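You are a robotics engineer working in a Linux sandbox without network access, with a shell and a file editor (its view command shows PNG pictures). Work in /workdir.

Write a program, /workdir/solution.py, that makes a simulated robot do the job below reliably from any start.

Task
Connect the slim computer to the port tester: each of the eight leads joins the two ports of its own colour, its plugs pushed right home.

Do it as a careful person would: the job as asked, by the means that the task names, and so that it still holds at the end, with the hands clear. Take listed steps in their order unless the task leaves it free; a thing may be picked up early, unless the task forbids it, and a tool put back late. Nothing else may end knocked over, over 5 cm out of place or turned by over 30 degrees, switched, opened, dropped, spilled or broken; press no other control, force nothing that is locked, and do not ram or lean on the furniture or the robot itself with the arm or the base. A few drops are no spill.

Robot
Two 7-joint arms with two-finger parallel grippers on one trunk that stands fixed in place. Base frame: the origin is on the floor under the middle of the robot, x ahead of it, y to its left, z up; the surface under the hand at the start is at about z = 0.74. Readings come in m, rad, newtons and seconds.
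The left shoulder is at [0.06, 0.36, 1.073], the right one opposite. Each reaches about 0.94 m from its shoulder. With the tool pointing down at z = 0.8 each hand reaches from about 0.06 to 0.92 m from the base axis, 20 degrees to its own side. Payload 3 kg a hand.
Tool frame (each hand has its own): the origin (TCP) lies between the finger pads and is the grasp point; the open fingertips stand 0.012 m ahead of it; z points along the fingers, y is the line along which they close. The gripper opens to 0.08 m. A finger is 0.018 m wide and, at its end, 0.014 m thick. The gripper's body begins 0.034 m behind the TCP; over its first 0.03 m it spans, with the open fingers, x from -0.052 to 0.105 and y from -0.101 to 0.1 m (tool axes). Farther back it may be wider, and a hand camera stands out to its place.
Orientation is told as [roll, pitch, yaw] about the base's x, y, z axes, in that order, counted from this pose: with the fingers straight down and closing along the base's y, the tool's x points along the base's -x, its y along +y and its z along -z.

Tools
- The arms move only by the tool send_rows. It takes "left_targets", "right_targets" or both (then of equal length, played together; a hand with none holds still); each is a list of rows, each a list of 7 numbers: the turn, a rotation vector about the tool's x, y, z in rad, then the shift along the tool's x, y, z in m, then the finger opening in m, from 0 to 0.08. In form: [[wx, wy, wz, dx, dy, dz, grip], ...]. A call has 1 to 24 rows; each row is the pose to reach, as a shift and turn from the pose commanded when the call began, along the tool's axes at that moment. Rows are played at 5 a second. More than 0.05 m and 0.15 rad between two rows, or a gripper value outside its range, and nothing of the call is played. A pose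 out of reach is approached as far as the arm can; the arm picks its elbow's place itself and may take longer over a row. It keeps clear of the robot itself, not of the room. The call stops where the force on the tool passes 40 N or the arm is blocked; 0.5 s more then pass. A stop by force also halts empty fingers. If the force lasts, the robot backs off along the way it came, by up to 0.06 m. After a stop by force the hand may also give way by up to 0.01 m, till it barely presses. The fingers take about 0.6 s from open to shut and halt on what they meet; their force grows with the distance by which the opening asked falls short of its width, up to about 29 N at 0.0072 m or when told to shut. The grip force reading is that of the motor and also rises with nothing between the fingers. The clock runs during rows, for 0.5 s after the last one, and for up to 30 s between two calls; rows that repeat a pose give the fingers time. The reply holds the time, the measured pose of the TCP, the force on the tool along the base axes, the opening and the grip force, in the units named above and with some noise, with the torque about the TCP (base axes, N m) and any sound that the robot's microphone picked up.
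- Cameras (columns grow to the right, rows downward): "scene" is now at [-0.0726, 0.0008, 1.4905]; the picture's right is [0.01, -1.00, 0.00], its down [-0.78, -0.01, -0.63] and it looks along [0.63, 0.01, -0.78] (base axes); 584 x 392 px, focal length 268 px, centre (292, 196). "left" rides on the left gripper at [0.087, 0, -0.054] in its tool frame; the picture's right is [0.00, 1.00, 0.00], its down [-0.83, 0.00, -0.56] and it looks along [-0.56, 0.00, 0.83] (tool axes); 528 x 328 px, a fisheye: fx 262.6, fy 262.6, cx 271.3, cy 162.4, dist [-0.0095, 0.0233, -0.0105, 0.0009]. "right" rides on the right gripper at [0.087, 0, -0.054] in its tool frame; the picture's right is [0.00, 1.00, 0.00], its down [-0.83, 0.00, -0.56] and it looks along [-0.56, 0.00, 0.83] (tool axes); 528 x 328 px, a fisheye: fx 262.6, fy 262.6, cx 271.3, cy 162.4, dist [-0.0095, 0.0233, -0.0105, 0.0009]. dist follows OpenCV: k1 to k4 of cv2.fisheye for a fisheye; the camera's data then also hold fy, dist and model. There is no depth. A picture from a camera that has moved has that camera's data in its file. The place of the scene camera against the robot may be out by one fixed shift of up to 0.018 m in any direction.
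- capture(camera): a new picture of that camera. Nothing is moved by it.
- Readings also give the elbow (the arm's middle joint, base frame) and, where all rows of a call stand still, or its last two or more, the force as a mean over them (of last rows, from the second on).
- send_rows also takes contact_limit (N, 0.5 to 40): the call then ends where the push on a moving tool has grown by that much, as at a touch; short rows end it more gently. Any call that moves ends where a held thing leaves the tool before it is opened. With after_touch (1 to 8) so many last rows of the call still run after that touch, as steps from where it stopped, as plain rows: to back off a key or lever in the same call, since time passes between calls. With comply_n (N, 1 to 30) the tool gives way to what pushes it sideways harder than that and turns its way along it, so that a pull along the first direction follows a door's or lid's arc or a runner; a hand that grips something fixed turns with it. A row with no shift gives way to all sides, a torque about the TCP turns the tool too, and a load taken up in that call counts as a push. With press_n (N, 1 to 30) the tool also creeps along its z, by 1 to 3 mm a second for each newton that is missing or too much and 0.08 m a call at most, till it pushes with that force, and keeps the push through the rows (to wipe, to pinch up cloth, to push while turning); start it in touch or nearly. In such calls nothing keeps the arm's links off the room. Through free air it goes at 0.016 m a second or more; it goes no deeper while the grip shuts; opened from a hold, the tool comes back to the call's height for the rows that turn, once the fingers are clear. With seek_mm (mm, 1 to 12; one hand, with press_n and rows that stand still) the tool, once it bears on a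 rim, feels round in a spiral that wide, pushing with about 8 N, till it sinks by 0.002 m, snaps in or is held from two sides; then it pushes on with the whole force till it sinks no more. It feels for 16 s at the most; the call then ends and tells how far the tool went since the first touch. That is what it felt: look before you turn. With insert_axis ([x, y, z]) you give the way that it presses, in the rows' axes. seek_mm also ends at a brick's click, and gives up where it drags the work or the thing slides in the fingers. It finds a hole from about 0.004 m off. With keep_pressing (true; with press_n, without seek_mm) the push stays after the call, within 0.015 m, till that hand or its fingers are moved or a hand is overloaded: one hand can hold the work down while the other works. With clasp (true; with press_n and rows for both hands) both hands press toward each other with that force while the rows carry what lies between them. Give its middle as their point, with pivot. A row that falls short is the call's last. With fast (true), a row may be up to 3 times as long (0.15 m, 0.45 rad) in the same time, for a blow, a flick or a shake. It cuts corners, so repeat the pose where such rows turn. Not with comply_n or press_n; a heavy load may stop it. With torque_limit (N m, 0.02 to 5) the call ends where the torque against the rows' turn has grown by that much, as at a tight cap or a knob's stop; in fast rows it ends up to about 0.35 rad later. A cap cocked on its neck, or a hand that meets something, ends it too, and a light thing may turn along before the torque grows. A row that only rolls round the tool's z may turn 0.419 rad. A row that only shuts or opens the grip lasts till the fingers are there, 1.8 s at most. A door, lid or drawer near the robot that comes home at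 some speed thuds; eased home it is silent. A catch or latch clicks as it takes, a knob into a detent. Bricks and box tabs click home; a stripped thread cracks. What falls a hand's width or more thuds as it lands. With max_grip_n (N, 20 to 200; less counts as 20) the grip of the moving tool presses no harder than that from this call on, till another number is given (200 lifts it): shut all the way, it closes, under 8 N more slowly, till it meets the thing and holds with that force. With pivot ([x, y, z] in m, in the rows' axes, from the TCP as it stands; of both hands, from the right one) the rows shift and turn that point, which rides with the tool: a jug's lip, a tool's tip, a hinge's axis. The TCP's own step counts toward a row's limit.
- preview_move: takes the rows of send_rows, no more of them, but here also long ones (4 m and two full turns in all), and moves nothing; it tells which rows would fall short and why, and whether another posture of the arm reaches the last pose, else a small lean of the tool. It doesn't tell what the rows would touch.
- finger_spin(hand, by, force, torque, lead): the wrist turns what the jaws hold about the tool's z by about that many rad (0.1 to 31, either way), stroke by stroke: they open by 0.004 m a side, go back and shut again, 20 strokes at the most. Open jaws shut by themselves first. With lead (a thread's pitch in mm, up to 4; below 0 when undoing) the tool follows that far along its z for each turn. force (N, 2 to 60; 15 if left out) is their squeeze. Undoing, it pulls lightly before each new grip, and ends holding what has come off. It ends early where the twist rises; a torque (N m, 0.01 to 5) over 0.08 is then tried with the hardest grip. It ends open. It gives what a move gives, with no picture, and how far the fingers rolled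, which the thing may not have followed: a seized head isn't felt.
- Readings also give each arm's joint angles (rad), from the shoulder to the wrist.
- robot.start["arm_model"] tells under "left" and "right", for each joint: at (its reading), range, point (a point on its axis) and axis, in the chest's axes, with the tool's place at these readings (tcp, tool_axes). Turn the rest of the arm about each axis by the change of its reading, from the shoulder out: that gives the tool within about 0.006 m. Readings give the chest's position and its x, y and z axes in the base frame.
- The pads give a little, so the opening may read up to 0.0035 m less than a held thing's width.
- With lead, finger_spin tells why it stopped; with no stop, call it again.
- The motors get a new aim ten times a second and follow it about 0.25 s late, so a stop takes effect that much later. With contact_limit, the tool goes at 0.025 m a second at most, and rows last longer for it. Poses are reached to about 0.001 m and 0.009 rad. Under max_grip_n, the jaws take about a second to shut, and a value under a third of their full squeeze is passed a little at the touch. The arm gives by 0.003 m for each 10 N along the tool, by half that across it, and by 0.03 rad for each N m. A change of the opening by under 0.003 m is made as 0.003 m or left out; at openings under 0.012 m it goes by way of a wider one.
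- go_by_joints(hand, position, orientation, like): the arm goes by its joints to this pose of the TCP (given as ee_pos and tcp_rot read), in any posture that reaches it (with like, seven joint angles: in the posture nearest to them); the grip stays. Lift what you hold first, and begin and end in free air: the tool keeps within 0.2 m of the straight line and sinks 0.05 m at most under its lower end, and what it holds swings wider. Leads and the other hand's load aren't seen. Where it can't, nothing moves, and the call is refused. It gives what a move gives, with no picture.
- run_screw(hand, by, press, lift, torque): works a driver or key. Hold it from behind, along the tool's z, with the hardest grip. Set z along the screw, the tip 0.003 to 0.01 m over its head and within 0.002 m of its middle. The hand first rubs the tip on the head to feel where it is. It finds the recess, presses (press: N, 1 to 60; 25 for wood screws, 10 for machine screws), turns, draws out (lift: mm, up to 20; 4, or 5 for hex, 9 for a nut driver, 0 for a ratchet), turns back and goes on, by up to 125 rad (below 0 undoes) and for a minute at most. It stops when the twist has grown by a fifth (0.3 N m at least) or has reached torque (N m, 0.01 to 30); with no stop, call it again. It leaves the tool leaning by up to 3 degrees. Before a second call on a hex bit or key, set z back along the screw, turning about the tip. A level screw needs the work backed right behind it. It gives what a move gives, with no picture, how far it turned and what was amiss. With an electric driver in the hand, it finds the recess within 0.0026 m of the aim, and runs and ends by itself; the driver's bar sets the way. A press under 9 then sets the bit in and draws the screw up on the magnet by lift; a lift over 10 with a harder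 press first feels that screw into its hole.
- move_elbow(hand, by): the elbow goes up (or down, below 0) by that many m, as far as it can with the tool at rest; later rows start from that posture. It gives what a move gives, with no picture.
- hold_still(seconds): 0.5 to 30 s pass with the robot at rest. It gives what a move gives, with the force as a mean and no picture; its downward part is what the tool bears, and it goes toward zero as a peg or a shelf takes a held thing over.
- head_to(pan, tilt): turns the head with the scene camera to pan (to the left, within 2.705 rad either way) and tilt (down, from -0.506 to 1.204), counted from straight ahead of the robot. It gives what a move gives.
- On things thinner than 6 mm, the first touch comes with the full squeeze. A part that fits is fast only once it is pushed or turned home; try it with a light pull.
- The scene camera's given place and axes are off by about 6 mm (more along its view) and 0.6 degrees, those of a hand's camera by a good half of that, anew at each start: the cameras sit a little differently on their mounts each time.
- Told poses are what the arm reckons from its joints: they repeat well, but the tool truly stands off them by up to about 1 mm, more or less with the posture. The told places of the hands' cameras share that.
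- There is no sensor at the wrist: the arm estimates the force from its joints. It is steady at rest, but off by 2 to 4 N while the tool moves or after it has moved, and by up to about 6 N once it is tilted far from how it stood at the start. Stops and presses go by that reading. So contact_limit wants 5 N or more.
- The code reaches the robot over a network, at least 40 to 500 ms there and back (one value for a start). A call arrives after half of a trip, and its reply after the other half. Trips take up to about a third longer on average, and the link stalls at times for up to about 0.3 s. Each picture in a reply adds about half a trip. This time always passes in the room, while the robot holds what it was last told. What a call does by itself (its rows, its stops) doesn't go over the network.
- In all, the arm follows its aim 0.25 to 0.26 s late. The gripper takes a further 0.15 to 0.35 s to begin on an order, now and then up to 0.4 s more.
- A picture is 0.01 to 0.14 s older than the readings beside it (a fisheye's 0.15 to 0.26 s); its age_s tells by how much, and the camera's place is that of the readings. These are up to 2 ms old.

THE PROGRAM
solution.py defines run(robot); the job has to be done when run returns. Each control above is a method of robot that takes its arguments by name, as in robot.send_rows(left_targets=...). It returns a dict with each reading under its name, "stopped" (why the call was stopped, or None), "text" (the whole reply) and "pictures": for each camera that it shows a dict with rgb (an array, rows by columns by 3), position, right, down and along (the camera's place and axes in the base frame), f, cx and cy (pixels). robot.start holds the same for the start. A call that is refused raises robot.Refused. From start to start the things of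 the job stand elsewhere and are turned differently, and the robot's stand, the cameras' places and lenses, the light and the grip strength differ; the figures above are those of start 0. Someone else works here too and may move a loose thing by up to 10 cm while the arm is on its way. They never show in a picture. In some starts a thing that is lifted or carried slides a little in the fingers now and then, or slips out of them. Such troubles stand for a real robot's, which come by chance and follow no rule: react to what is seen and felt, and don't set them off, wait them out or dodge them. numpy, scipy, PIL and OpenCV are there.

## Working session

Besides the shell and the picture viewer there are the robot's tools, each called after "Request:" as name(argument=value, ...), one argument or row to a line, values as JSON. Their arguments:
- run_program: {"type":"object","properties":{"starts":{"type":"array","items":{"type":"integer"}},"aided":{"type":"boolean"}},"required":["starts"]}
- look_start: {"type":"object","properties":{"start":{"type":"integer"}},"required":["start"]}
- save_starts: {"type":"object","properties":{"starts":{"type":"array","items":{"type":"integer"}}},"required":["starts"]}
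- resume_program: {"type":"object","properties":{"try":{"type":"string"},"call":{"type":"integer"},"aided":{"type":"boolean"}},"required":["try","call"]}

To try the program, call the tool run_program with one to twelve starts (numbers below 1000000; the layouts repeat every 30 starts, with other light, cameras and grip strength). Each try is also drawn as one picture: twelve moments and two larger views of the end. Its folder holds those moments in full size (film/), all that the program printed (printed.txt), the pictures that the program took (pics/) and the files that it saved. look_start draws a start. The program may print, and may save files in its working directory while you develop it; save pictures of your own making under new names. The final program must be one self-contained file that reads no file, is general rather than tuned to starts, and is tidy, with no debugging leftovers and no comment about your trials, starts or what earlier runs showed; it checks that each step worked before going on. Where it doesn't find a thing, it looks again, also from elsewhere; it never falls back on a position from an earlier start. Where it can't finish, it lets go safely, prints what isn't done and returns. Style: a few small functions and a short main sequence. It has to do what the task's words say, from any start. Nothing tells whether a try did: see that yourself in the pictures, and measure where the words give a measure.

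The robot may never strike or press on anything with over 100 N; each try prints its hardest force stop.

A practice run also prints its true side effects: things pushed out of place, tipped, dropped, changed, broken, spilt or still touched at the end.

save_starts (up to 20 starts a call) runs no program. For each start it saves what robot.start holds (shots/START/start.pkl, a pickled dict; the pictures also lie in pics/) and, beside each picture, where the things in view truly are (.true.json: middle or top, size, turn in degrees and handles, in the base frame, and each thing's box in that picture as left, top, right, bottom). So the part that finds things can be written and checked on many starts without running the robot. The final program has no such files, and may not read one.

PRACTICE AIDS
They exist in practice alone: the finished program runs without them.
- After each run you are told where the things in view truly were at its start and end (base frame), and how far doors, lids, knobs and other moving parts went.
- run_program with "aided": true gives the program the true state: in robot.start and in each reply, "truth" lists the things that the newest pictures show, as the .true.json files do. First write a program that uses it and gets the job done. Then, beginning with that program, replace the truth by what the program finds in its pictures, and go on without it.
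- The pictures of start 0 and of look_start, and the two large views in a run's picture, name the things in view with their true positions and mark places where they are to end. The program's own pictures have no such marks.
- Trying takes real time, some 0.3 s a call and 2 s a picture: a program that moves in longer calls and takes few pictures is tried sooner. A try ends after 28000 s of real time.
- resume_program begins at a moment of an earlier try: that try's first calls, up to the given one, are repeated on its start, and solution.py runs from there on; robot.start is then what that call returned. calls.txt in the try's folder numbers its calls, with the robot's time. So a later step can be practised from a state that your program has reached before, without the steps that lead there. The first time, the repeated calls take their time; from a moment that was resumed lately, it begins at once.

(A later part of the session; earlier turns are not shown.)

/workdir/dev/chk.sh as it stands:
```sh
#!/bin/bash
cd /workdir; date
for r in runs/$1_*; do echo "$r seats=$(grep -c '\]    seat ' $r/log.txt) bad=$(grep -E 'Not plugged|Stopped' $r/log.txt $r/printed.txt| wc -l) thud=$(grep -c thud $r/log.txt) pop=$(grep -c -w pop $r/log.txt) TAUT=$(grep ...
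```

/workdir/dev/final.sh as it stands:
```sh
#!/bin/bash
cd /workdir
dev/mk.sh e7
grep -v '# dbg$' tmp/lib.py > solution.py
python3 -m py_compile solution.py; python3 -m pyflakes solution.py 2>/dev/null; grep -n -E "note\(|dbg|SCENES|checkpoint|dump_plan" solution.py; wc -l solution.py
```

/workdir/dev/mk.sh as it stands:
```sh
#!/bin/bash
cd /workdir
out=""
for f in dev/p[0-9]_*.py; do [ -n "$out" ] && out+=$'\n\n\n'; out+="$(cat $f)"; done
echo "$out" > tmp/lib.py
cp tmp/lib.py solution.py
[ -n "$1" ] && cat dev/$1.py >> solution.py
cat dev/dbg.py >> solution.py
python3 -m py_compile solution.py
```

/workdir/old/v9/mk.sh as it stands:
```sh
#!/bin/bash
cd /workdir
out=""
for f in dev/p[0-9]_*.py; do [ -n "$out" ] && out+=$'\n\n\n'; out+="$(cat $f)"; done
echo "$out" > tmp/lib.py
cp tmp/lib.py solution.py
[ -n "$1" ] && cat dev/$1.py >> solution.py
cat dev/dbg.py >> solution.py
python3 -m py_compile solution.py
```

```bash
cd /workdir; dev/chk.sh 055
```

```text
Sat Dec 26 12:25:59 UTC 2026
runs/055_start350 seats=16 bad=0 thud=0 pop=0 TAUT=0 CAUGHT=0 PRESS=0 jobs=22 maxgap=0.6
runs/055_start351 seats=16 bad=0 thud=0 pop=0 TAUT=2 CAUGHT=0 PRESS=0 jobs=22 maxgap=1.0
runs/055_start352 seats=16 bad=0 thud=0 pop=0 TAUT=0 CAUGHT=0 PRESS=0 jobs=22 maxgap=0.8
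runs/055_start353 seats=16 bad=0 thud=0 pop=0 TAUT=3 CAUGHT=0 PRESS=0 jobs=26 maxgap=0.8
runs/055_start354 seats=16 bad=0 thud=0 pop=0 TAUT=0 CAUGHT=0 PRESS=0 jobs=23 maxgap=0.6
runs/055_start355 seats=16 bad=0 thud=0 pop=0 TAUT=0 CAUGHT=0 PRESS=0 jobs=22 maxgap=0.6
runs/055_start356 seats=16 bad=0 thud=0 pop=0 TAUT=0 CAUGHT=0 PRESS=0 jobs=30 maxgap=0.6
runs/055_start357 seats=16 bad=0 thud=0 pop=0 TAUT=0 CAUGHT=0 PRESS=0 jobs=23 maxgap=1.0
runs/055_start358 seats=16 bad=0 thud=0 pop=0 TAUT=0 CAUGHT=0 PRESS=0 jobs=18 maxgap=0.6
runs/055_start359 seats=16 bad=0 thud=0 pop=0 TAUT=0 CAUGHT=0 PRESS=0 jobs=20 maxgap=0.6
```

```bash
cd /workdir; dev/final.sh; awk 'length>120' solution.py | wc -l; sed -n '185,560p' solution.py
```

```text
1585 solution.py
0
    rgb = rgb.reshape(-1, 3)
    dull = rgb[(np.ptp(rgb, axis=1) < 0.3 * rgb.max(1)) & (rgb.max(1) > 45)]
    return np.median(dull, 0) if len(dull) else np.full(3, 128, np.float32)


# ---------------------------------------------------------------- the two boxes

SLOTS = np.array([(0, (3.5 - slot) * PORT_PITCH, 0) for slot in range(8)])
ON_PATCH = grid([0], [-0.009, 0.009], [-0.009, 0.008, 0.018])
ON_TAG = grid([0.008, 0.018], [-0.009, 0.009], [TOP])
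OFF_PATCH = np.array([(0, 0, -0.02), (0, 0, 0.027), (0.028, 0, TOP)])
LOOSE_BOX, KNOWN_BOX = [3e-3, 3e-3, 3e-3, 5e-3, 5e-3, 0.02], [3e-3, 3e-3, 1e-3, 3e-3, 1e-3, 0.02]
BOX_VIEWS = [(-0.05, 0, 0.13), (-0.03, 0, 0.06), (-0.06, -0.02, 0.07, 0, 0, 0.7), (-0.06, 0.02, 0.07, 0, 0, -0.7),
             (-0.05, 0, 0.09, 0, -0.4), (-0.06, 0, 0.09, 0.45, -0.1), (-0.06, 0, 0.09, -0.45, -0.1)]


def spot_box(view, near, wide=False):
    """The frame of the row of eight coloured patches near a frame, and how many it matched."""
    grey = table_grey(view.rgb[20:200])
    like = np.delete(likeness(view.rgb, grey), COLOURS.index("white"), -1)
    like = cv2.GaussianBlur(like, (0, 0), 1.5)
    marks = SLOTS[:, None] + np.vstack([ON_PATCH, ON_TAG, OFF_PATCH])
    weights = np.r_[np.full(10, 1 / 10), np.full(3, -1 / 5)].astype(np.float32)
    for reach, turn, count in [(0.16, 0.28, 73)] * wide + [(0.016, 0.09, 13), (0.004, 0.02, 7)]:
        shifts = grid(fan(reach, count), fan(reach, count // 2 + 1), [0])
        best = (-np.inf, near)
        for yaw in fan(turn, 9):
            frame = near @ pose(yaw=yaw)
            pixels = view.project(place(frame, shifts[:, None, None] + marks))
            u, v = (np.where(view.shows(pixels), pixels[..., i] + 0.5, 0).astype(int) for i in (0, 1))
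            score = np.einsum("nspc,p->nsc", like[v, u], weights).max(1).sum(1)
            if score.max() > best[0]:
                best = (score.max(), frame @ pose(*shifts[score.argmax()]))
        near = best[1]
    return near, best[0]


def patch_rims():
    """Points on the borders of the patches on a box, each with its ways out and along, and a point inside."""
    rims = []
    for corner, up, length in ((np.array([0, 0, PATCH_LOW]), np.array([0, 0, 1]), PATCH_HIGH - PATCH_LOW),
                               (np.array([TAG_NEAR, 0, TOP]), np.array([1, 0, 0]), TAG_FAR - TAG_NEAR)):
        left, inside = np.array([0, 1, 0]), corner + up * (length - 0.006)
        for side in (1, -1):
            heights = np.arange(0.003, length - 0.002, 0.006)
            rims += [(corner + side * PATCH_SIDE * left + at * up, side * left, up, inside) for at in heights]
            rims += [(corner + (side > 0) * length * up + at * left, side * up, left, inside) for at in fan(0.01, 5)]
    return (np.array(rims) + SLOTS[:, None, None] * [[1], [0], [0], [1]]).reshape(-1, 4, 3).transpose(1, 0, 2)


def patch_edges(view, box, reach):
    """Points on the patches' borders (box frame), with the pixel and the normal seen for each."""
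    points, outward, along, inside = patch_rims()
    rays, pixels = local(box, view.frame[:3, 3]) - points, view.project(place(box, points))
    facing = abs((rays * np.cross(outward, along)).sum(1)) > 0.15 * np.linalg.norm(rays, axis=1)
    along = view.project(place(box, points + 1e-3 * along)) - pixels
    normals = along[:, ::-1] * (1, -1) / np.linalg.norm(along, axis=1, keepdims=True)
    normals *= np.sign(((view.project(place(box, points + 1e-3 * outward)) - pixels) * normals).sum(1))[:, None]
    inside = np.median(view.colour_at(place(box, inside[:, None] + grid([0], [-0.008, 0, 0.008], [0]))), 1)
    steps = np.arange(-reach - 2, reach + 2.1, 0.25)
    profile = view.sample(pixels[:, None] + steps[:, None] * normals[:, None])
    unlike = np.linalg.norm(profile - inside[:, None], axis=2)
    rise = gaussian_filter1d(unlike, 2.5, order=1)
    steepest = rise[:, 8:-8] >= np.maximum(rise[:, 7:-9], rise[:, 9:-7])
    leaves_patch = steepest & (unlike[:, :-16] < 0.45 * unlike[:, 16:])
    peak = (rise[:, 8:-8] * leaves_patch * np.exp(-(steps[8:-8] / reach) ** 2)).argmax(1) + 8
    before, top, after = (rise[np.arange(len(peak)), peak + i] for i in (-1, 0, 1))
    offset = steps[peak] + 0.125 * (before - after) / np.minimum(before - 2 * top + after, -1e-6)
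    good = facing & view.shows(pixels) & (top > 1.2) & leaves_patch.any(1) & (abs(offset) < reach)
    return points[good], (pixels + offset[:, None] * normals)[good], normals[good]


def edge_misfit(view, box, edges):
    points, pixels, normals = edges
    return ((view.project(place(box, points)) - pixels) * normals).sum(1) / 0.25


def fit_box(view, box, spread):
    """The box's frame fitted to one view, and how many edge points bear it out."""
    for reach in (6, 3, 2):
        edges = patch_edges(view, box, reach)
        box = box @ twist(solve(lambda x: edge_misfit(view, box @ twist(x), edges) * 2 / reach, spread))
    return box, int((abs(edge_misfit(view, box, edges)) < 2.5).sum())


def calibrate(views, boxes):
    """The camera's mount and the box's frame that agree with all the views of it."""
    edges = [patch_edges(view, box, 2) for view, box in zip(views, boxes)]
    guess = pose(*boxes[0][:2, 3], TABLE + PORT_HEIGHT, yaw=heading(boxes[0]))

    def misfit(x):
        for view in views:
            view.frame = view.told @ twist(x[:6])
        return np.concatenate([edge_misfit(v, guess @ twist(x[6:]), e) for v, e in zip(views, edges)])

    x = None
    for noise in (60, 20, 6):
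        x = solve(lambda x: misfit(x) / noise, [4e-3] * 3 + [7e-3] * 3 + [0.01, 0.01, 3e-3, 0.01, 0.02, 0.05], x)
    return x[:6], guess @ twist(x[6:]), np.median(abs(misfit(x))) * 0.25


def port_likeness(view, box):
    """How much the patches of each port look like each colour."""
    rgb = view.colour_at(place(box, SLOTS[:, None] + np.vstack([ON_PATCH, ON_TAG])))
    return likeness(rgb, table_grey(view.rgb[20:200])).mean(1)


def port_colours(view, box):
    return [COLOURS[i] for i in linear_sum_assignment(-port_likeness(view, box))[1]]


def agreement(view, box, order):
    """How well each port shows its colour, from 0 to 1."""
    return port_likeness(view, box)[range(8), [COLOURS.index(colour) for colour in order]]


def locate_box(view, near, order=None, wide=False):
    """The box's frame and its support, from a rough frame. Colours and edges settle which port is which."""
    near = spot_box(view, near, wide)[0]
    fits = [fit_box(view, near @ pose(y=slots * PORT_PITCH), LOOSE_BOX) for slots in range(-2, 3)]
    return max(fits, key=lambda fit: agreement(view, fit[0], order or port_colours(view, fit[0])).sum() + fit[1] / 70)


# ---------------------------------------------------------------- the leads

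Plug = namedtuple("Plug", "colour frame score")
CLEAR = 1.15


class Plan:
    """The table from straight above, each spot from the nearest view: what colour of lead lies where."""

    def __init__(self, views, edge, frame, xs, ys, step):
        self.frame = pose(*frame[:2, 3], TABLE + 0.007, yaw=heading(frame))
        self.step, self.corner = step, np.array([xs[0], ys[0]])
        xs, ys = np.arange(*xs, step), np.arange(*ys, step)
        self.points = sheet(self.frame, xs, ys).reshape(len(xs), -1, 3)
        self.from_edge = local(edge, self.points)[..., 0]
        likes = weights = 0
        for like, weight in map(self.redraw, views):
            likes, weights = likes + like * weight[..., None], weights + weight
        self.seen, self.like = np.float32(weights > 0), likes / (weights + 1e-30)[..., None]
        disc = cv2.getStructuringElement(cv2.MORPH_ELLIPSE, (round(0.007 / step),) * 2)
        self.thick = cv2.morphologyEx(self.like, cv2.MORPH_OPEN, disc)

    def redraw(self, view):
        pixels = view.project(self.points)
        seen = view.shows(pixels) & (self.from_edge > -0.03)
        u, v = pixels[seen].T.astype(int)
        seen[seen] = view.hidden[v, u] == 0
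        rgb = np.clip(view.sample(pixels), 0, 255)
        away = np.linalg.norm(self.points[..., :2] - view.frame[:2, 3], axis=2)
        grey = table_grey(rgb[seen & (self.from_edge > 0) & (away < 0.25)])
        rgb[(self.from_edge < 0.001) & (rgb.max(-1) < 0.95 * grey.max())] = grey  # the dark floor beyond the table
        light = np.where(seen & (abs(chroma(rgb / grey)) < 0.06), rgb[..., 0] / grey[0], 1)
        sparse = percentile_filter(light[::8, ::8], 65, 13).clip(0.7, 1.3)
        light = cv2.resize(cv2.blur(sparse, (5, 5)), light.shape[::-1])
        return likeness(rgb, light[..., None] * grey), np.float32(seen * np.exp(-away / 0.015))

    def cells(self, points):
        return ((local(self.frame, points)[..., 1::-1] - self.corner[::-1]) / self.step).astype(np.float32)

    def mark(self, plug):
        """Enter a plug's metal tip, which has no colour of its own, among the thick things."""
        kind, outline = KINDS[plug.colour], np.zeros(self.seen.shape, np.uint8)
        corners = sheet(plug.frame, [-0.005, kind.tip], fan(kind.width / 2 - 0.002, 2))
        cv2.fillConvexPoly(outline, cv2.convexHull(np.int32(self.cells(corners))), 1)
        self.thick[outline > 0, COLOURS.index(plug.colour)] = 1

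    def read(self, layer, points):
        cells = self.cells(points)
        found = cv2.remap(layer, cells.reshape(len(cells), -1, 2), None, cv2.INTER_LINEAR)
        return found.reshape(points.shape[:-1] + layer.shape[2:])

    def foreign(self, layer, colour, points):
        """How much a layer shows of the other colours at these points."""
        return np.delete(self.read(layer, points), COLOURS.index(colour), -1).max(-1)

    def shows(self, plug):
        around = sheet(plug.frame, [-0.025, -0.012, 0.002], [-0.004, 0.004])
        return self.read(self.seen, around).min() > 0.5


def match_plug(plan, colour, middle):
    """The plug that best explains a thick spot of its colour."""
    kind, layer = KINDS[colour], np.ascontiguousarray(plan.like[..., COLOURS.index(colour)])
    xs, half = np.linspace(-kind.body / 2 + 0.002, kind.body / 2 - 0.002, 6), kind.width / 2
    body = grid(xs, np.linspace(0.002 - half, half - 0.002, 3), [0])
    flanks = grid(xs, [-half - 0.005, half + 0.005], [0])
    ahead = grid(kind.body / 2 + np.array([0.005, 0.012, 0.019]), [-0.003, 0, 0.003], [0])
    onward = np.array([(kind.body / 2 + r * np.cos(t), r * np.sin(t), 0) for r in (0.018, 0.026) for t in fan(0.7, 11)])
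    shoulders = grid(-kind.body / 2 - np.array([0.012, 0.018]), [-0.007, 0.007], [0])
    cable = grid(-kind.body / 2 - np.array([0.008, 0.016, 0.024, 0.032]), [-0.002, 0, 0.002], [0])
    best = Plug(colour, pose(*middle), -1)
    for yaws, reach in ((np.arange(0, 6.28, 0.2), 0.01), (fan(0.12, 9), 0.002)):
        frames = np.array([best.frame @ pose(yaw=yaw) for yaw in yaws])
        shifts = grid(fan(reach, 9), fan(0.002, 3), [0])

        def found(marks):
            points = np.einsum("fij,spj->fspi", frames[:, :3, :3], shifts[:, None] + marks) + best.frame[:3, 3]
            return plan.read(layer, points)

        trail = found(cable).reshape(len(yaws), -1, 4, 3).max(-1).mean(-1)
        goes_on = found(onward).reshape(len(yaws), -1, 2, 11).max(-1).min(-1)
        score = (found(body).mean(-1) + 0.5 * trail - found(flanks).mean(-1)
                 - 0.6 * found(ahead).mean(-1) - 0.4 * goes_on - 0.5 * found(shoulders).mean(-1))
        i, j = np.unravel_index(score.argmax(), score.shape)
        best = Plug(colour, frames[i] @ pose(*shifts[j]), float(score[i, j]))
    frame = best.frame @ pose(kind.body / 2)
    frame[2, 3] = TABLE + kind.height / 2
    return best._replace(frame=frame)


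def find_plugs(plan, colours):
    plugs, cells = [], round(0.03 / plan.step)
    for colour in colours:
        thick = cv2.GaussianBlur(plan.like[..., COLOURS.index(colour)], (0, 0), 0.004 / plan.step)
        for _ in range(12):
            row, column = np.unravel_index(thick.argmax(), thick.shape)
            if thick[row, column] < 0.45:
                break
            plugs.append(match_plug(plan, colour, plan.points[row, column]))
            cv2.circle(thick, (int(column), int(row)), cells, 0, -1)
    return [plug for plug in plugs if plug.score > 0.6 and plan.shows(plug)]


def trace(plan, colour, start):
    """Points on a lead's cable, and how far along it each lies from a start.

    Thick stretches only link the thin ones; black ones do not even that, as they may be shadows.
    """
    like, thick = (layer[..., COLOURS.index(colour)] for layer in (plan.like, plan.thick))
    thin = cv2.dilate(thick, np.ones((5, 5)))[::3, ::3] < 0.3
    lead = (cv2.blur(like, (3, 3))[::3, ::3] > 0.3) & (thin | (colour != "black"))
    points = np.vstack([start[:3, 3], plan.points[::3, ::3][lead]])
    tree = cKDTree(points[:, :2])
    along = dijkstra(tree.sparse_distance_matrix(tree, 0.03, output_type="coo_matrix").tocsr(), indices=0)
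    cable = np.isfinite(along) & np.r_[True, thin[lead]]
    return points[cable], along[cable]


def cable_of(plan, plug):
    return trace(plan, plug.colour, plug.frame @ pose(-0.04))


def plug_corners(kind):
    """The corners of a plug's body: a cylinder or a cuboid, with bevelled edges."""
    if kind.round:
        ring = np.exp(1j * np.arange(16) * np.pi / 8) * kind.width / 2
        return np.array([(x, at.real, at.imag) for x in (-0.0003, 0.0003 - kind.body) for at in ring])
    half = np.array([kind.body, kind.width, kind.height]) / 2
    signs = grid(*[[-1, 1]] * 3)
    return (signs[:, None] * (half - 0.0012 * (1 - np.eye(3)))).reshape(-1, 3) - (kind.body / 2, 0, 0)


def plug_tone(rgb, grey, colour):
    """A measure of each pixel that is about one higher on a plug's body than beside it."""
    light = (rgb / grey).mean(-1)
    if colour in ("black", "white"):
        return -1.5 * light.clip(0, 0.8) if colour == "black" else 2 * np.log(light.clip(0.7))
    return likeness(rgb, grey)[..., COLOURS.index(colour)]


def plug_edges(view, plug, reach):
    """Points on the outline of a plug's body (its frame), with the pixel and the normal seen for each."""
    kind = KINDS[plug.colour]
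    corners = plug_corners(kind)
    flat = view.project(place(plug.frame, corners))
    ring = cv2.convexHull(np.float32(flat), returnPoints=False)[:, 0]
    ring = np.r_[ring, ring[0]]
    lengths = np.r_[0, np.linalg.norm(np.diff(flat[ring], axis=0), axis=1).cumsum()]
    marks = np.arange(0.5, 64) / 64 * lengths[-1]
    points = np.stack([np.interp(marks, lengths, corners[ring, i]) for i in range(3)], 1)
    along = np.diff(flat[ring], axis=0)[np.searchsorted(lengths, marks) - 1]
    normals = along[:, ::-1] * (1, -1) / np.linalg.norm(along, axis=1, keepdims=True)
    pixels = view.project(place(plug.frame, points))
    normals *= np.sign(((pixels - flat.mean(0)) * normals).sum(1))[:, None]
    steps = np.arange(-reach, reach + 0.1, 0.25)
    profile = view.sample(pixels[:, None] + steps[:, None] * normals[:, None])
    around = view.colour_at(sheet(plug.frame, np.linspace(-0.06, 0.03, 12), fan(0.05, 12)))
    tone = plug_tone(profile, table_grey(around), plug.colour)
    fall = np.maximum(-gaussian_filter1d(tone, 2, order=1, mode="nearest"), 1e-6)
    offset = fall ** 4 @ steps / (fall ** 4).sum(1)
    beside_relief = (points[:, 0] > 0.0013 - kind.body) | (abs(points[:, 1]) > 0.0045)
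    good = (fall.max(1) > 0.025) & (abs(offset) < 0.8 * reach) & beside_relief
    return points[good], (pixels + offset[:, None] * normals)[good], normals[good]


def fit_plug(views, plug):
    """The plug, flat or on its edge, fitted to its outline in several views; its score is the share of it found."""
    kind = KINDS[plug.colour]
    guesses = [pose(0.002), pose(-0.004)] + [pose(z=(kind.width - kind.height) / 2, roll=np.pi / 2)] * (not kind.round)
    fits = [fit_outline(views, plug._replace(frame=plug.frame @ guess)) for guess in guesses]
    return max(fits, key=lambda fit: fit.score)


def fit_outline(views, plug):
    spread = [3e-3, 3e-3, 2e-3, 1e-4 if KINDS[plug.colour].round else 0.08, 0.06, 0.1, 0.5]
    guess, change = plug.frame, np.zeros(7)
    for reach in (8, 6, 4, 3):
        edges = [plug_edges(view, plug, reach) for view in views]

        def misfit(x):
            frame, blur = guess @ twist(x[:6]), 4 * (x[6] - 0.45)
            return np.concatenate([edge_misfit(view, frame, seen) + blur for view, seen in zip(views, edges)]) / reach

        change = solve(misfit, spread, change, rounds=3)
        found = (abs(misfit(change)) < 1.5).sum() / 64 / len(views)
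        plug = Plug(plug.colour, guess @ twist(change[:6]), found - 0.1 * abs(change[6]))
    return plug


def front_edge(view, plug):
    """How much higher a held plug's front edge is seen than expected, its slope, and how far it is from straight."""
    kind = KINDS[plug.colour]
    across, heights = fan(kind.width / 2 - 0.003, 15), np.arange(-0.007, 0.007, 0.0001)
    crown = np.sqrt(kind.width ** 2 / 4 - across ** 2) if kind.round else np.full(15, kind.height / 2)
    points = grid([-0.0003 if kind.round else -0.0012], across, heights).reshape(15, -1, 3)
    rgb = view.colour_at(place(plug.frame, points + crown[:, None, None] * (0, 0, 1)))
    if plug.colour in ("black", "white"):
        unlike = np.linalg.norm(rgb - np.median(rgb[5:10, 20:45], (0, 1)), axis=2)
    else:
        unlike = -(chroma(rgb) / chroma(kind.tint)).real
    rise = gaussian_filter1d(unlike, 3, order=1).clip(1e-6)
    typical = np.median(rise, 0)
    first = np.argmax(typical > 0.4 * typical.max())
    height = heights[first + typical[first:first + 8].argmax()]
    weight = (rise * np.exp(-((heights - height) / 0.0012) ** 2)) ** 4
    found = weight @ heights / weight.sum(1)
    line = solve(lambda x: (x[0] + x[1] * across - found) / 6e-5, [0.005, 0.3], np.array([height, 0]), rounds=8)
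    return *line, np.median(abs(line[0] + line[1] * across - found))


def plug_at_port(view, port, colour):
    """How far a plug stands out of its port, and its strain relief to the left; None if it is gone."""
    kind, outs, asides = KINDS[colour], np.arange(-0.002, 0.012, 0.0002), fan(0.014, 57)
    across = fan(kind.width / 2 - 0.001, 11)
    grey = table_grey(view.colour_at(place(port, grid(np.linspace(-0.1, -0.01, 10), fan(0.05, 10), [-PORT_HEIGHT]))))

    def seen(behind, across):
        return view.colour_at(place(port, grid(-behind, across, [kind.height / 2 - 0.002]))).reshape(len(behind), -1, 3)

    def rise(behind):
        return gaussian_filter1d(plug_tone(seen(behind, across), grey, colour).mean(1), 2, order=1, mode="nearest")

    if likeness(seen(np.arange(0.012, 0.026, 0.001), across), grey)[..., COLOURS.index(colour)].mean() < 0.35:
        return None
    gap = min(outs[rise(outs).argmax()], outs[rise(outs + kind.body).argmin()])
    behind = seen(gap + kind.body + np.linspace(0.004, 0.01, 5), asides)
    relief = likeness(behind, grey)[..., COLOURS.index(colour)].mean(0)
    return gap, asides[gaussian_filter1d(relief, 5, mode="constant").argmax()]


def on_edge(plug):
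    return abs(plug.frame[2, 1]) > 0.7


def standing_height(plug):
    return KINDS[plug.colour].width if on_edge(plug) else KINDS[plug.colour].height


# ---------------------------------------------------------------- the hands

ARM, WRIST, POSTURE = 0.716, (0.088, 0.207), [-0.7, -0.3, 0.8, 2.3, 0.35, 0.9, -0.3]
HULL = np.vstack([grid(fan(0.016, 5), fan(0.095, 19), [0.033]),
                  grid(fan(0.025, 7), fan(0.103, 19), [0.052]),
                  grid(fan(0.032, 7), fan(0.103, 19), [0.075]),
                  grid([-0.07, -0.05, 0.03, 0.054], [-0.024, 0, 0.024], [0.044]),
                  np.linspace((-0.088, -0.026, 0.044), (-0.108, -0.026, 0.062), 5),
                  np.linspace((-0.088, 0.026, 0.044), (-0.108, 0.026, 0.062), 5),
                  grid([-0.01, 0.01], [-0.027, 0.027], [-0.012, 0.005]), grid([-0.01, 0.01], [-0.04, 0.04], [0.02])])


class Stuck(Exception):
    """The job cannot go on."""
```

Request:
run_program(
  starts=[360,361,362,363,364,365,366,367,368,369],
)

```text
start 360: the program ran to its end; ended at 2342 s after 1025 calls; force stops 0; side effects: none; picture: runs/056_start360/film.png
truly, at the start (base frame, m): black test lead middle [0.322, 0.001, 0.742]; black test plug middle [0.313, 0.305, 0.746], turned 2.0 degrees; black test plug middle [0.331, -0.302, 0.746], turned -178.0 degrees; red test lead middle [0.451, 0.037, 0.744]; red test plug middle [0.427, 0.338, 0.745], turned 5.0 degrees; red test plug middle [0.49, -0.261, 0.746], turned -165.0 degrees; blue test lead middle [0.522, 0.017, 0.742]; blue test plug middle [0.509, 0.319, 0.744], turned 3.0 degrees; blue test plug middle [0.536, -0.285, 0.744], turned -177.0 degrees; white test lead middle [0.349, 0.093, 0.742]; white test plug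 middle [0.346, 0.395, 0.744], turned 1.0 degrees; white test plug middle [0.352, -0.21, 0.744], turned -179.0 degrees; yellow test lead middle [0.463, -0.037, 0.743]; yellow test plug middle [0.453, 0.266, 0.746], turned 3.0 degrees; yellow test plug middle [0.471, -0.338, 0.746], turned -177.0 degrees; green test lead middle [0.572, 0.007, 0.742]
truly, at the end (base frame, m): black test lead middle [0.473, 0.103, 0.76]; black test plug middle [0.604, -0.054, 0.782], turned -94.0 degrees; red test lead middle [0.494, 0.042, 0.76]; red test plug middle [0.605, 0.259, 0.782], turned -92.0 degrees; red test plug middle [0.601, -0.114, 0.782], turned -94.0 degrees; blue test lead middle [0.503, 0.037, 0.76]; blue test plug middle [0.604, 0.229, 0.782], turned -93.0 degrees; blue test plug middle [0.607, -0.025, 0.782], turned -91.0 degrees; white test lead middle [0.471, 0.022, 0.762]; white test plug middle [0.602, 0.199, 0.782], turned -93.0 degrees; white test plug middle [0.597, -0.173, 0.782], turned -94.0 degrees; yellow test lead middle [0.499, 0.001, 0.757]; yellow test plug middle [0.603, 0.169, 0.782], turned -93.0 degrees; yellow test plug middle [0.606, -0.084, 0.782], turned -92.0 degrees; green test lead middle [0.495, -0.01, 0.759]; green test plug middle [0.601, 0.139, 0.782], turned -93.0 degrees

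start 361: the program ran to its end; ended at 2601 s after 1209 calls; force stops 2, the hardest at 40 N; side effects: none; picture: runs/056_start361/film.png
truly, at the start (base frame, m): black test lead middle [0.495, 0.061, 0.743]; black test plug middle [0.48, 0.364, 0.746], turned 1.0 degrees; black test plug middle [0.505, -0.24, 0.746], turned -176.0 degrees; red test lead middle [0.559, 0.169, 0.742]; red test plug middle [0.548, 0.471, 0.745], turned 2.0 degrees; red test plug middle [0.572, -0.133, 0.745], turned -178.0 degrees; blue test lead middle [0.672, 0.026, 0.742]; blue test plug middle [0.667, 0.328, 0.744], turned 1.0 degrees; blue test plug middle [0.677, -0.276, 0.744], turned -179.0 degrees; white test lead middle [0.515, 0.132, 0.745]; white test plug middle [0.498, 0.432, 0.744], turned 1.0 degrees; white test plug middle [0.594, -0.151, 0.751], turned -151.0 degrees; yellow test lead middle [0.604, -0.022, 0.742]; yellow test plug middle [0.602, 0.282, 0.746], turned 0.0 degrees; yellow test plug middle [0.605, -0.325, 0.746], turned -180.0 degrees; green test lead middle [0.737, 0.115, 0.742]
truly, at the end (base frame, m): black test lead middle [0.61, 0.116, 0.757]; black test plug middle [0.727, 0.31, 0.782], turned -81.0 degrees; black test plug middle [0.759, -0.005, 0.782], turned -89.0 degrees; red test lead middle [0.648, 0.061, 0.758]; red test plug middle [0.732, 0.281, 0.782], turned -80.0 degrees; red test plug middle [0.759, -0.064, 0.782], turned -92.0 degrees; blue test lead middle [0.653, 0.066, 0.755]; blue test plug middle [0.736, 0.251, 0.782], turned -82.0 degrees; blue test plug middle [0.759, 0.025, 0.782], turned -89.0 degrees; white test lead middle [0.634, 0.079, 0.758]; white test plug middle [0.741, 0.222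, 0.782], turned -82.0 degrees; white test plug middle [0.76, -0.125, 0.782], turned -89.0 degrees; yellow test lead middle [0.607, 0.061, 0.76]; yellow test plug middle [0.748, 0.192, 0.782], turned -81.0 degrees; yellow test plug middle [0.763, -0.035, 0.782], turned -90.0 degrees; green test lead middle [0.643, -0.01, 0.756]

start 362: the program ran to its end; ended at 2232 s after 894 calls; force stops 1, the hardest at 40 N; side effects: none; picture: runs/056_start362/film.png
truly, at the start (base frame, m): black test lead middle [0.325, -0.091, 0.742]; black test plug middle [0.318, 0.212, 0.746], turned 1.0 degrees; black test plug middle [0.333, -0.395, 0.746], turned -179.0 degrees; red test lead middle [0.415, -0.025, 0.743]; red test plug middle [0.413, 0.277, 0.745], turned 0.0 degrees; red test plug middle [0.434, -0.326, 0.746], turned -168.0 degrees; blue test lead middle [0.501, -0.103, 0.742]; blue test plug middle [0.51, 0.199, 0.744], turned -2.0 degrees; blue test plug middle [0.492, -0.405, 0.744], turned 178.0 degrees; white test lead middle [0.353, 0.016, 0.742]; white test plug middle [0.341, 0.318, 0.744], turned 2.0 degrees; white test plug middle [0.365, -0.286, 0.744], turned -178.0 degrees; yellow test lead middle [0.578, -0.178, 0.742]; yellow test plug middle [0.578, 0.125, 0.746], turned 0.0 degrees; yellow test plug middle [0.578, -0.482, 0.746], turned 180.0 degrees; green test lead middle [0.542, 0.01, 0.742]
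truly, at the end (base frame, m): black test lead middle [0.473, 0.02, 0.759]; black test plug middle [0.599, 0.216, 0.782], turned -90.0 degrees; black test plug middle [0.599, -0.111, 0.782], turned -98.0 degrees; red test lead middle [0.472, -0.01, 0.757]; red test plug middle [0.599, 0.186, 0.782], turned -91.0 degrees; red test plug middle [0.591, -0.17, 0.782], turned -97.0 degrees; blue test lead middle [0.506, -0.024, 0.757]; blue test plug middle [0.599, 0.156, 0.782], turned -91.0 degrees; blue test plug middle [0.603, -0.081, 0.782], turned -97.0 degrees; white test lead middle [0.46, -0.042, 0.757]; white test plug middle [0.598, 0.126, 0.782], turned -91.0 degrees; white test plug middle [0.583, -0.23, 0.782], turned -98.0 degrees; yellow test lead middle [0.513, -0.039, 0.755]; yellow test plug middle [0.601, 0.096, 0.782], turned -91.0 degrees; yellow test plug middle [0.598, -0.141, 0.782], turned -97.0 degrees; green test lead middle [0.474, -0.084, 0.759]

start 363: the program ran to its end; ended at 1712 s after 815 calls; force stops 0; side effects: none; picture: runs/056_start363/film.png
truly, at the start (base frame, m): black test lead middle [0.474, -0.029, 0.743]; black test plug middle [0.496, 0.27, 0.746], turned -1.0 degrees; black test plug middle [0.485, -0.329, 0.746], turned -178.0 degrees; red test lead middle [0.577, -0.012, 0.742]; red test plug middle [0.581, 0.291, 0.745], turned -1.0 degrees; red test plug middle [0.573, -0.314, 0.745], turned 179.0 degrees; blue test lead middle [0.654, -0.047, 0.742]; blue test plug middle [0.66, 0.255, 0.744], turned -1.0 degrees; blue test plug middle [0.649, -0.35, 0.744], turned 179.0 degrees; white test lead middle [0.489, 0.009, 0.742]; white test plug middle [0.465, 0.31, 0.744], turned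 6.0 degrees; white test plug middle [0.514, -0.292, 0.744], turned -180.0 degrees; yellow test lead middle [0.693, -0.13, 0.742]; yellow test plug middle [0.729, 0.171, 0.746], turned -7.0 degrees; yellow test plug middle [0.657, -0.431, 0.746], turned 173.0 degrees; green test lead middle [0.749, -0.051, 0.742]
truly, at the end (base frame, m): black test lead middle [0.621, 0.033, 0.763]; black test plug middle [0.759, 0.223, 0.782], turned -90.0 degrees; black test plug middle [0.742, -0.099, 0.782], turned -88.0 degrees; red test lead middle [0.63, 0.0, 0.758]; red test plug middle [0.76, 0.193, 0.782], turned -90.0 degrees; red test plug middle [0.746, -0.159, 0.782], turned -87.0 degrees; blue test lead middle [0.649, -0.004, 0.758]; blue test plug middle [0.76, 0.164, 0.782], turned -90.0 degrees; blue test plug middle [0.741, -0.069, 0.782], turned -86.0 degrees; white test lead middle [0.621, -0.042, 0.762]; white test plug middle [0.76, 0.134, 0.782], turned -90.0 degrees; white test plug middle [0.749, -0.219, 0.782], turned -87.0 degrees; yellow test lead middle [0.663, -0.048, 0.758]; yellow test plug middle [0.763, 0.103, 0.782], turned -90.0 degrees; yellow test plug middle [0.747, -0.129, 0.782], turned -86.0 degrees; green test lead middle [0.667, -0.068, 0.755]

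start 364: the program ran to its end; ended at 2550 s after 1140 calls; force stops 0; side effects: none; picture: runs/056_start364/film.png
truly, at the start (base frame, m): black test lead middle [0.348, 0.062, 0.743]; black test plug middle [0.386, 0.362, 0.746], turned -5.0 degrees; black test plug middle [0.324, -0.24, 0.746], turned 174.0 degrees; red test lead middle [0.419, 0.159, 0.742]; red test plug middle [0.403, 0.461, 0.745], turned 3.0 degrees; red test plug middle [0.435, -0.143, 0.745], turned -177.0 degrees; blue test lead middle [0.533, 0.063, 0.743]; blue test plug middle [0.523, 0.363, 0.744], turned 0.0 degrees; blue test plug middle [0.532, -0.238, 0.744], turned -179.0 degrees; white test lead middle [0.365, 0.166, 0.742]; white test plug middle [0.362, 0.468, 0.744], turned 0.0 degrees; white test plug middle [0.367, -0.136, 0.744], turned -179.0 degrees; yellow test lead middle [0.463, 0.03, 0.742]; yellow test plug middle [0.463, 0.333, 0.746], turned 0.0 degrees; yellow test plug middle [0.463, -0.274, 0.746], turned -180.0 degrees; green test lead middle [0.547, 0.177, 0.742]
truly, at the end (base frame, m): black test lead middle [0.494, 0.122, 0.765]; black test plug middle [0.609, 0.004, 0.782], turned 86.0 degrees; red test lead middle [0.483, 0.12, 0.754]; red test plug middle [0.61, 0.295, 0.782], turned -90.0 degrees; red test plug middle [0.609, -0.056, 0.782], turned -91.0 degrees; blue test lead middle [0.53, 0.084, 0.754]; blue test plug middle [0.609, 0.265, 0.782], turned -89.0 degrees; blue test plug middle [0.61, 0.035, 0.782], turned -93.0 degrees; white test lead middle [0.514, 0.112, 0.765]; white test plug middle [0.61, 0.235, 0.782], turned -90.0 degrees; white test plug middle [0.609, -0.116, 0.782], turned -91.0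 degrees; yellow test lead middle [0.509, 0.03, 0.754]; yellow test plug middle [0.613, 0.205, 0.782], turned -90.0 degrees; yellow test plug middle [0.613, -0.026, 0.782], turned -89.0 degrees; green test lead middle [0.514, 0.027, 0.753]; green test plug middle [0.612, 0.175, 0.782], turned -90.0 degrees

start 365: the program ran to its end; ended at 1782 s after 756 calls; force stops 0; side effects: none; picture: runs/056_start365/film.png
truly, at the start (base frame, m): black test lead middle [0.316, -0.015, 0.742]; black test plug middle [0.312, 0.289, 0.746], turned 1.0 degrees; black test plug middle [0.319, -0.319, 0.746], turned -179.0 degrees; red test lead middle [0.397, 0.177, 0.743]; red test plug middle [0.375, 0.479, 0.745], turned 4.0 degrees; red test plug middle [0.454, -0.115, 0.746], turned -155.0 degrees; blue test lead middle [0.544, 0.159, 0.744]; blue test plug middle [0.561, 0.46, 0.744], turned -4.0 degrees; blue test plug middle [0.516, -0.141, 0.744], turned 170.0 degrees; white test lead middle [0.349, 0.127, 0.742]; white test plug middle [0.328, 0.428, 0.744], turned 4.0 degrees; white test plug middle [0.37, -0.175, 0.744], turned -176.0 degrees; yellow test lead middle [0.549, -0.018, 0.742]; yellow test plug middle [0.558, 0.283, 0.746], turned 4.0 degrees; yellow test plug middle [0.526, -0.32, 0.746], turned 176.0 degrees; green test lead middle [0.585, 0.066, 0.742]
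truly, at the end (base frame, m): black test lead middle [0.471, 0.149, 0.76]; black test plug middle [0.607, 0.002, 0.783], turned -91.0 degrees; red test lead middle [0.486, 0.103, 0.756]; red test plug middle [0.609, 0.295, 0.782], turned -89.0 degrees; red test plug middle [0.607, -0.057, 0.782], turned -92.0 degrees; blue test lead middle [0.506, 0.104, 0.759]; blue test plug middle [0.61, 0.265, 0.782], turned -90.0 degrees; blue test plug middle [0.609, 0.032, 0.782], turned -89.0 degrees; white test lead middle [0.475, 0.06, 0.755]; white test plug middle [0.61, 0.235, 0.782], turned -90.0 degrees; white test plug middle [0.606, -0.118, 0.782], turned -91.0 degrees; yellow test lead middle [0.525, 0.03, 0.766]; yellow test plug middle [0.612, 0.205, 0.782], turned -89.0 degrees; yellow test plug middle [0.611, -0.029, 0.782], turned -90.0 degrees; green test lead middle [0.532, 0.027, 0.751]; green test plug middle [0.612, 0.175, 0.782], turned -90.0 degrees

start 366: the program ran to its end; ended at 1993 s after 972 calls; force stops 0; side effects: none; picture: runs/056_start366/film.png
truly, at the start (base frame, m): black test lead middle [0.445, -0.103, 0.743]; black test plug middle [0.441, 0.198, 0.746], turned 1.0 degrees; black test plug middle [0.467, -0.403, 0.746], turned -178.0 degrees; red test lead middle [0.528, 0.005, 0.742]; red test plug middle [0.537, 0.307, 0.745], turned -2.0 degrees; red test plug middle [0.518, -0.297, 0.745], turned 178.0 degrees; blue test lead middle [0.655, -0.088, 0.742]; blue test plug middle [0.618, 0.211, 0.744], turned 9.0 degrees; blue test plug middle [0.698, -0.386, 0.744], turned -174.0 degrees; white test lead middle [0.448, 0.03, 0.743]; white test plug middle [0.446, 0.332, 0.744], turned 2.0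 degrees; white test plug middle [0.469, -0.27, 0.745], turned -166.0 degrees; yellow test lead middle [0.607, -0.073, 0.742]; yellow test plug middle [0.569, 0.226, 0.746], turned 8.0 degrees; yellow test plug middle [0.646, -0.373, 0.746], turned -172.0 degrees; green test lead middle [0.664, -0.002, 0.743]
truly, at the end (base frame, m): black test lead middle [0.572, 0.001, 0.755]; black test plug middle [0.672, 0.216, 0.782], turned -81.0 degrees; black test plug middle [0.693, -0.111, 0.782], turned -86.0 degrees; red test lead middle [0.565, -0.004, 0.757]; red test plug middle [0.677, 0.187, 0.782], turned -82.0 degrees; red test plug middle [0.697, -0.171, 0.783], turned -86.0 degrees; blue test lead middle [0.603, -0.022, 0.757]; blue test plug middle [0.681, 0.157, 0.782], turned -82.0 degrees; blue test plug middle [0.691, -0.082, 0.782], turned -84.0 degrees; white test lead middle [0.569, -0.056, 0.756]; white test plug middle [0.685, 0.127, 0.782], turned -82.0 degrees; white test plug middle [0.702, -0.231, 0.782], turned -86.0 degrees; yellow test lead middle [0.6, -0.056, 0.757]; yellow test plug middle [0.692, 0.098, 0.782], turned -82.0 degrees; yellow test plug middle [0.698, -0.142, 0.782], turned -84.0 degrees; green test lead middle [0.6, -0.087, 0.756]

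start 367: the program ran to its end; ended at 1827 s after 797 calls; force stops 0; side effects: none; picture: runs/056_start367/film.png
truly, at the start (base frame, m): black test lead middle [0.382, -0.02, 0.742]; black test plug middle [0.376, 0.283, 0.746], turned 1.0 degrees; black test plug middle [0.387, -0.324, 0.746], turned -179.0 degrees; red test lead middle [0.464, 0.116, 0.742]; red test plug middle [0.44, 0.417, 0.745], turned 5.0 degrees; red test plug middle [0.489, -0.186, 0.745], turned -175.0 degrees; blue test lead middle [0.578, -0.048, 0.742]; blue test plug middle [0.568, 0.255, 0.744], turned 2.0 degrees; blue test plug middle [0.588, -0.35, 0.744], turned -178.0 degrees; white test lead middle [0.424, 0.036, 0.742]; white test plug middle [0.423, 0.339, 0.744], turned 0.0 degrees; white test plug middle [0.424, -0.266, 0.744], turned -180.0 degrees; yellow test lead middle [0.524, 0.012, 0.743]; yellow test plug middle [0.56, 0.311, 0.746], turned -17.0 degrees; yellow test plug middle [0.523, -0.291, 0.746], turned -179.0 degrees; green test lead middle [0.617, -0.014, 0.742]
truly, at the end (base frame, m): black test lead middle [0.527, 0.077, 0.755]; black test plug middle [0.657, 0.264, 0.782], turned -89.0 degrees; black test plug middle [0.657, -0.058, 0.782], turned -90.0 degrees; red test lead middle [0.549, 0.051, 0.756]; red test plug middle [0.658, 0.233, 0.782], turned -89.0 degrees; red test plug middle [0.656, -0.118, 0.781], turned -91.0 degrees; blue test lead middle [0.575, 0.015, 0.76]; blue test plug middle [0.659, 0.204, 0.782], turned -89.0 degrees; blue test plug middle [0.658, -0.028, 0.782], turned -90.0 degrees; white test lead middle [0.524, 0.001, 0.759]; white test plug middle [0.659, 0.174, 0.782], turned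 -89.0 degrees; white test plug middle [0.656, -0.178, 0.782], turned -91.0 degrees; yellow test lead middle [0.547, 0.018, 0.758]; yellow test plug middle [0.662, 0.144, 0.782], turned -90.0 degrees; yellow test plug middle [0.66, -0.089, 0.782], turned -89.0 degrees; green test lead middle [0.564, -0.022, 0.754]

start 368: the program ran to its end; ended at 1905 s after 873 calls; force stops 0; side effects: none; picture: runs/056_start368/film.png
truly, at the start (base frame, m): black test lead middle [0.496, 0.045, 0.744]; black test plug middle [0.493, 0.346, 0.746], turned 6.0 degrees; black test plug middle [0.487, -0.254, 0.746], turned -175.0 degrees; red test lead middle [0.562, 0.148, 0.742]; red test plug middle [0.538, 0.449, 0.745], turned 5.0 degrees; red test plug middle [0.586, -0.154, 0.745], turned -175.0 degrees; blue test lead middle [0.666, 0.108, 0.742]; blue test plug middle [0.678, 0.411, 0.744], turned -2.0 degrees; blue test plug middle [0.654, -0.194, 0.744], turned 178.0 degrees; white test lead middle [0.498, 0.123, 0.743]; white test plug middle [0.48, 0.421, 0.744], turned -3.0 degrees; white test plug middle [0.509, -0.177, 0.744], turned 175.0 degrees; yellow test lead middle [0.694, -0.041, 0.743]; yellow test plug middle [0.727, 0.259, 0.746], turned -12.0 degrees; yellow test plug middle [0.664, -0.343, 0.746], turned 174.0 degrees; green test lead middle [0.701, 0.174, 0.743]
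truly, at the end (base frame, m): black test lead middle [0.659, 0.104, 0.776]; black test plug middle [0.738, 0.33, 0.782], turned -87.0 degrees; black test plug middle [0.736, -0.008, 0.782], turned -86.0 degrees; red test lead middle [0.624, 0.103, 0.756]; red test plug middle [0.74, 0.3, 0.782], turned -87.0 degrees; red test plug middle [0.742, -0.067, 0.782], turned -85.0 degrees; blue test lead middle [0.621, 0.101, 0.754]; blue test plug middle [0.742, 0.27, 0.782], turned -88.0 degrees; blue test plug middle [0.735, 0.023, 0.782], turned -86.0 degrees; white test lead middle [0.662, 0.107, 0.771]; white test plug middle [0.744, 0.24, 0.782], turned -87.0 degrees; white test plug middle [0.747, -0.127, 0.782], turned -86.0 degrees; yellow test lead middle [0.643, 0.069, 0.752]; yellow test plug middle [0.748, 0.21, 0.782], turned -86.0 degrees; yellow test plug middle [0.742, -0.038, 0.782], turned -84.0 degrees; green test lead middle [0.636, 0.026, 0.758]

start 369: the program ran to its end; ended at 1796 s after 842 calls; force stops 0; side effects: none; picture: runs/056_start369/film.png
truly, at the start (base frame, m): black test lead middle [0.474, 0.053, 0.742]; black test plug middle [0.465, 0.357, 0.746], turned 2.0 degrees; black test plug middle [0.483, -0.251, 0.746], turned -178.0 degrees; red test lead middle [0.617, 0.057, 0.743]; red test plug middle [0.583, 0.357, 0.745], turned 6.0 degrees; red test plug middle [0.645, -0.243, 0.745], turned -174.0 degrees; blue test lead middle [0.688, 0.01, 0.742]; blue test plug middle [0.666, 0.312, 0.744], turned 5.0 degrees; blue test plug middle [0.711, -0.291, 0.744], turned -176.0 degrees; white test lead middle [0.503, 0.123, 0.742]; white test plug middle [0.493, 0.425, 0.744], turned 2.0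 degrees; white test plug middle [0.513, -0.18, 0.744], turned -178.0 degrees; yellow test lead middle [0.621, -0.011, 0.742]; yellow test plug middle [0.62, 0.29, 0.746], turned 1.0 degrees; yellow test plug middle [0.621, -0.313, 0.746], turned -180.0 degrees; green test lead middle [0.695, 0.157, 0.743]
truly, at the end (base frame, m): black test lead middle [0.591, 0.145, 0.758]; black test plug middle [0.712, 0.332, 0.782], turned -89.0 degrees; black test plug middle [0.739, 0.0, 0.782], turned -89.0 degrees; red test lead middle [0.609, 0.093, 0.756]; red test plug middle [0.713, 0.302, 0.782], turned -89.0 degrees; red test plug middle [0.741, -0.061, 0.782], turned -87.0 degrees; blue test lead middle [0.631, 0.084, 0.756]; blue test plug middle [0.713, 0.272, 0.782], turned -89.0 degrees; blue test plug middle [0.739, 0.029, 0.782], turned -88.0 degrees; white test lead middle [0.598, 0.063, 0.758]; white test plug middle [0.714, 0.242, 0.782], turned -89.0 degrees; white test plug middle [0.743, -0.12, 0.782], turned -89.0 degrees; yellow test lead middle [0.62, 0.055, 0.755]; yellow test plug middle [0.717, 0.212, 0.782], turned -89.0 degrees; yellow test plug middle [0.744, -0.03, 0.782], turned -89.0 degrees; green test lead middle [0.63, 0.035, 0.76]
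```

```bash
cd /workdir; cp solution.py old/final_a.py; for r in runs/056_*; do echo "$r printed=$(wc -c < $r/printed.txt)"; cat $r/printed.txt; done; tail -3 runs/056_start360/calls.txt; cat tmp/seats5.py | head -40
```

```text
runs/056_start360 printed=0
runs/056_start361 printed=0
runs/056_start362 printed=0
runs/056_start363 printed=0
runs/056_start364 printed=0
runs/056_start365 printed=0
runs/056_start366 printed=0
runs/056_start367 printed=0
runs/056_start368 printed=0
runs/056_start369 printed=0
1023 2337.9 s send_rows
1024 2338.4 s capture
1025 2342.2 s send_rows
import sys,pickle,re,ast,numpy as np
exec(open('/workdir/tmp/lib.py').read())
def note(*a): pass
T=[]
for run,ps in (('047_start247',(154,157,217)),('047_start29',(155,157,150,170,190))):
    log=open(f'runs/{run}/log.txt').read(); pics=pickle.load(open(f'runs/{run}/pics.pkl','rb'))
    for p in ps:
        m=re.search(rf' p{p}\] +seat (.*)',log); im=np.uint8(pics[str(p-1)]['rgb'])[20:200,140:380]
        im=cv2.resize(im,None,fx=1.65,fy=1.65,interpolation=cv2.INTER_CUBIC); cv2.putText(im,f"{run[-3:]} p{p} {m[1]}",(2,20),0,.45,(0,255,255),1); T.append(im)
cv2.imwrite('tmp/a.png',np.vstack([np.hstack(T[i:i+4]) for i in range(0,8,4)])[...,::-1])
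```

```bash
cd /workdir; cat > tmp/sheet.py <<'E'
import sys,cv2,numpy as np,glob,os
rows=[]
for r in sys.argv[2:]:
    fs=sorted(glob.glob(f'runs/{r}/pics/*.png'),key=lambda f:(int(os.path.basename(f).split('_')[0]),f))[-16:]
    for side,part in (('L',fs[:8]),('R',fs[8:])):
        T=[]
        for f in part:
            im=cv2.imread(f)[50:170,190:350]
            T.append(cv2.resize(im,None,fx=1.5,fy=1.5,interpolation=cv2.INTER_CUBIC))
        row=np.hstack(T); cv2.putText(row,r[-3:]+os.path.basename(part[0]).split('_')[1][0],(2,16),0,.6,(0,255,255),2); rows.append(row)
cv2.imwrite(sys.argv[1],np.vstack(rows))
E
python3 tmp/sheet.py tmp/a.png 056_start36{0,1,2,3,4}; python3 tmp/sheet.py tmp/b.png 056_start36{5,6,7,8,9}
```

```text
(no output)
```

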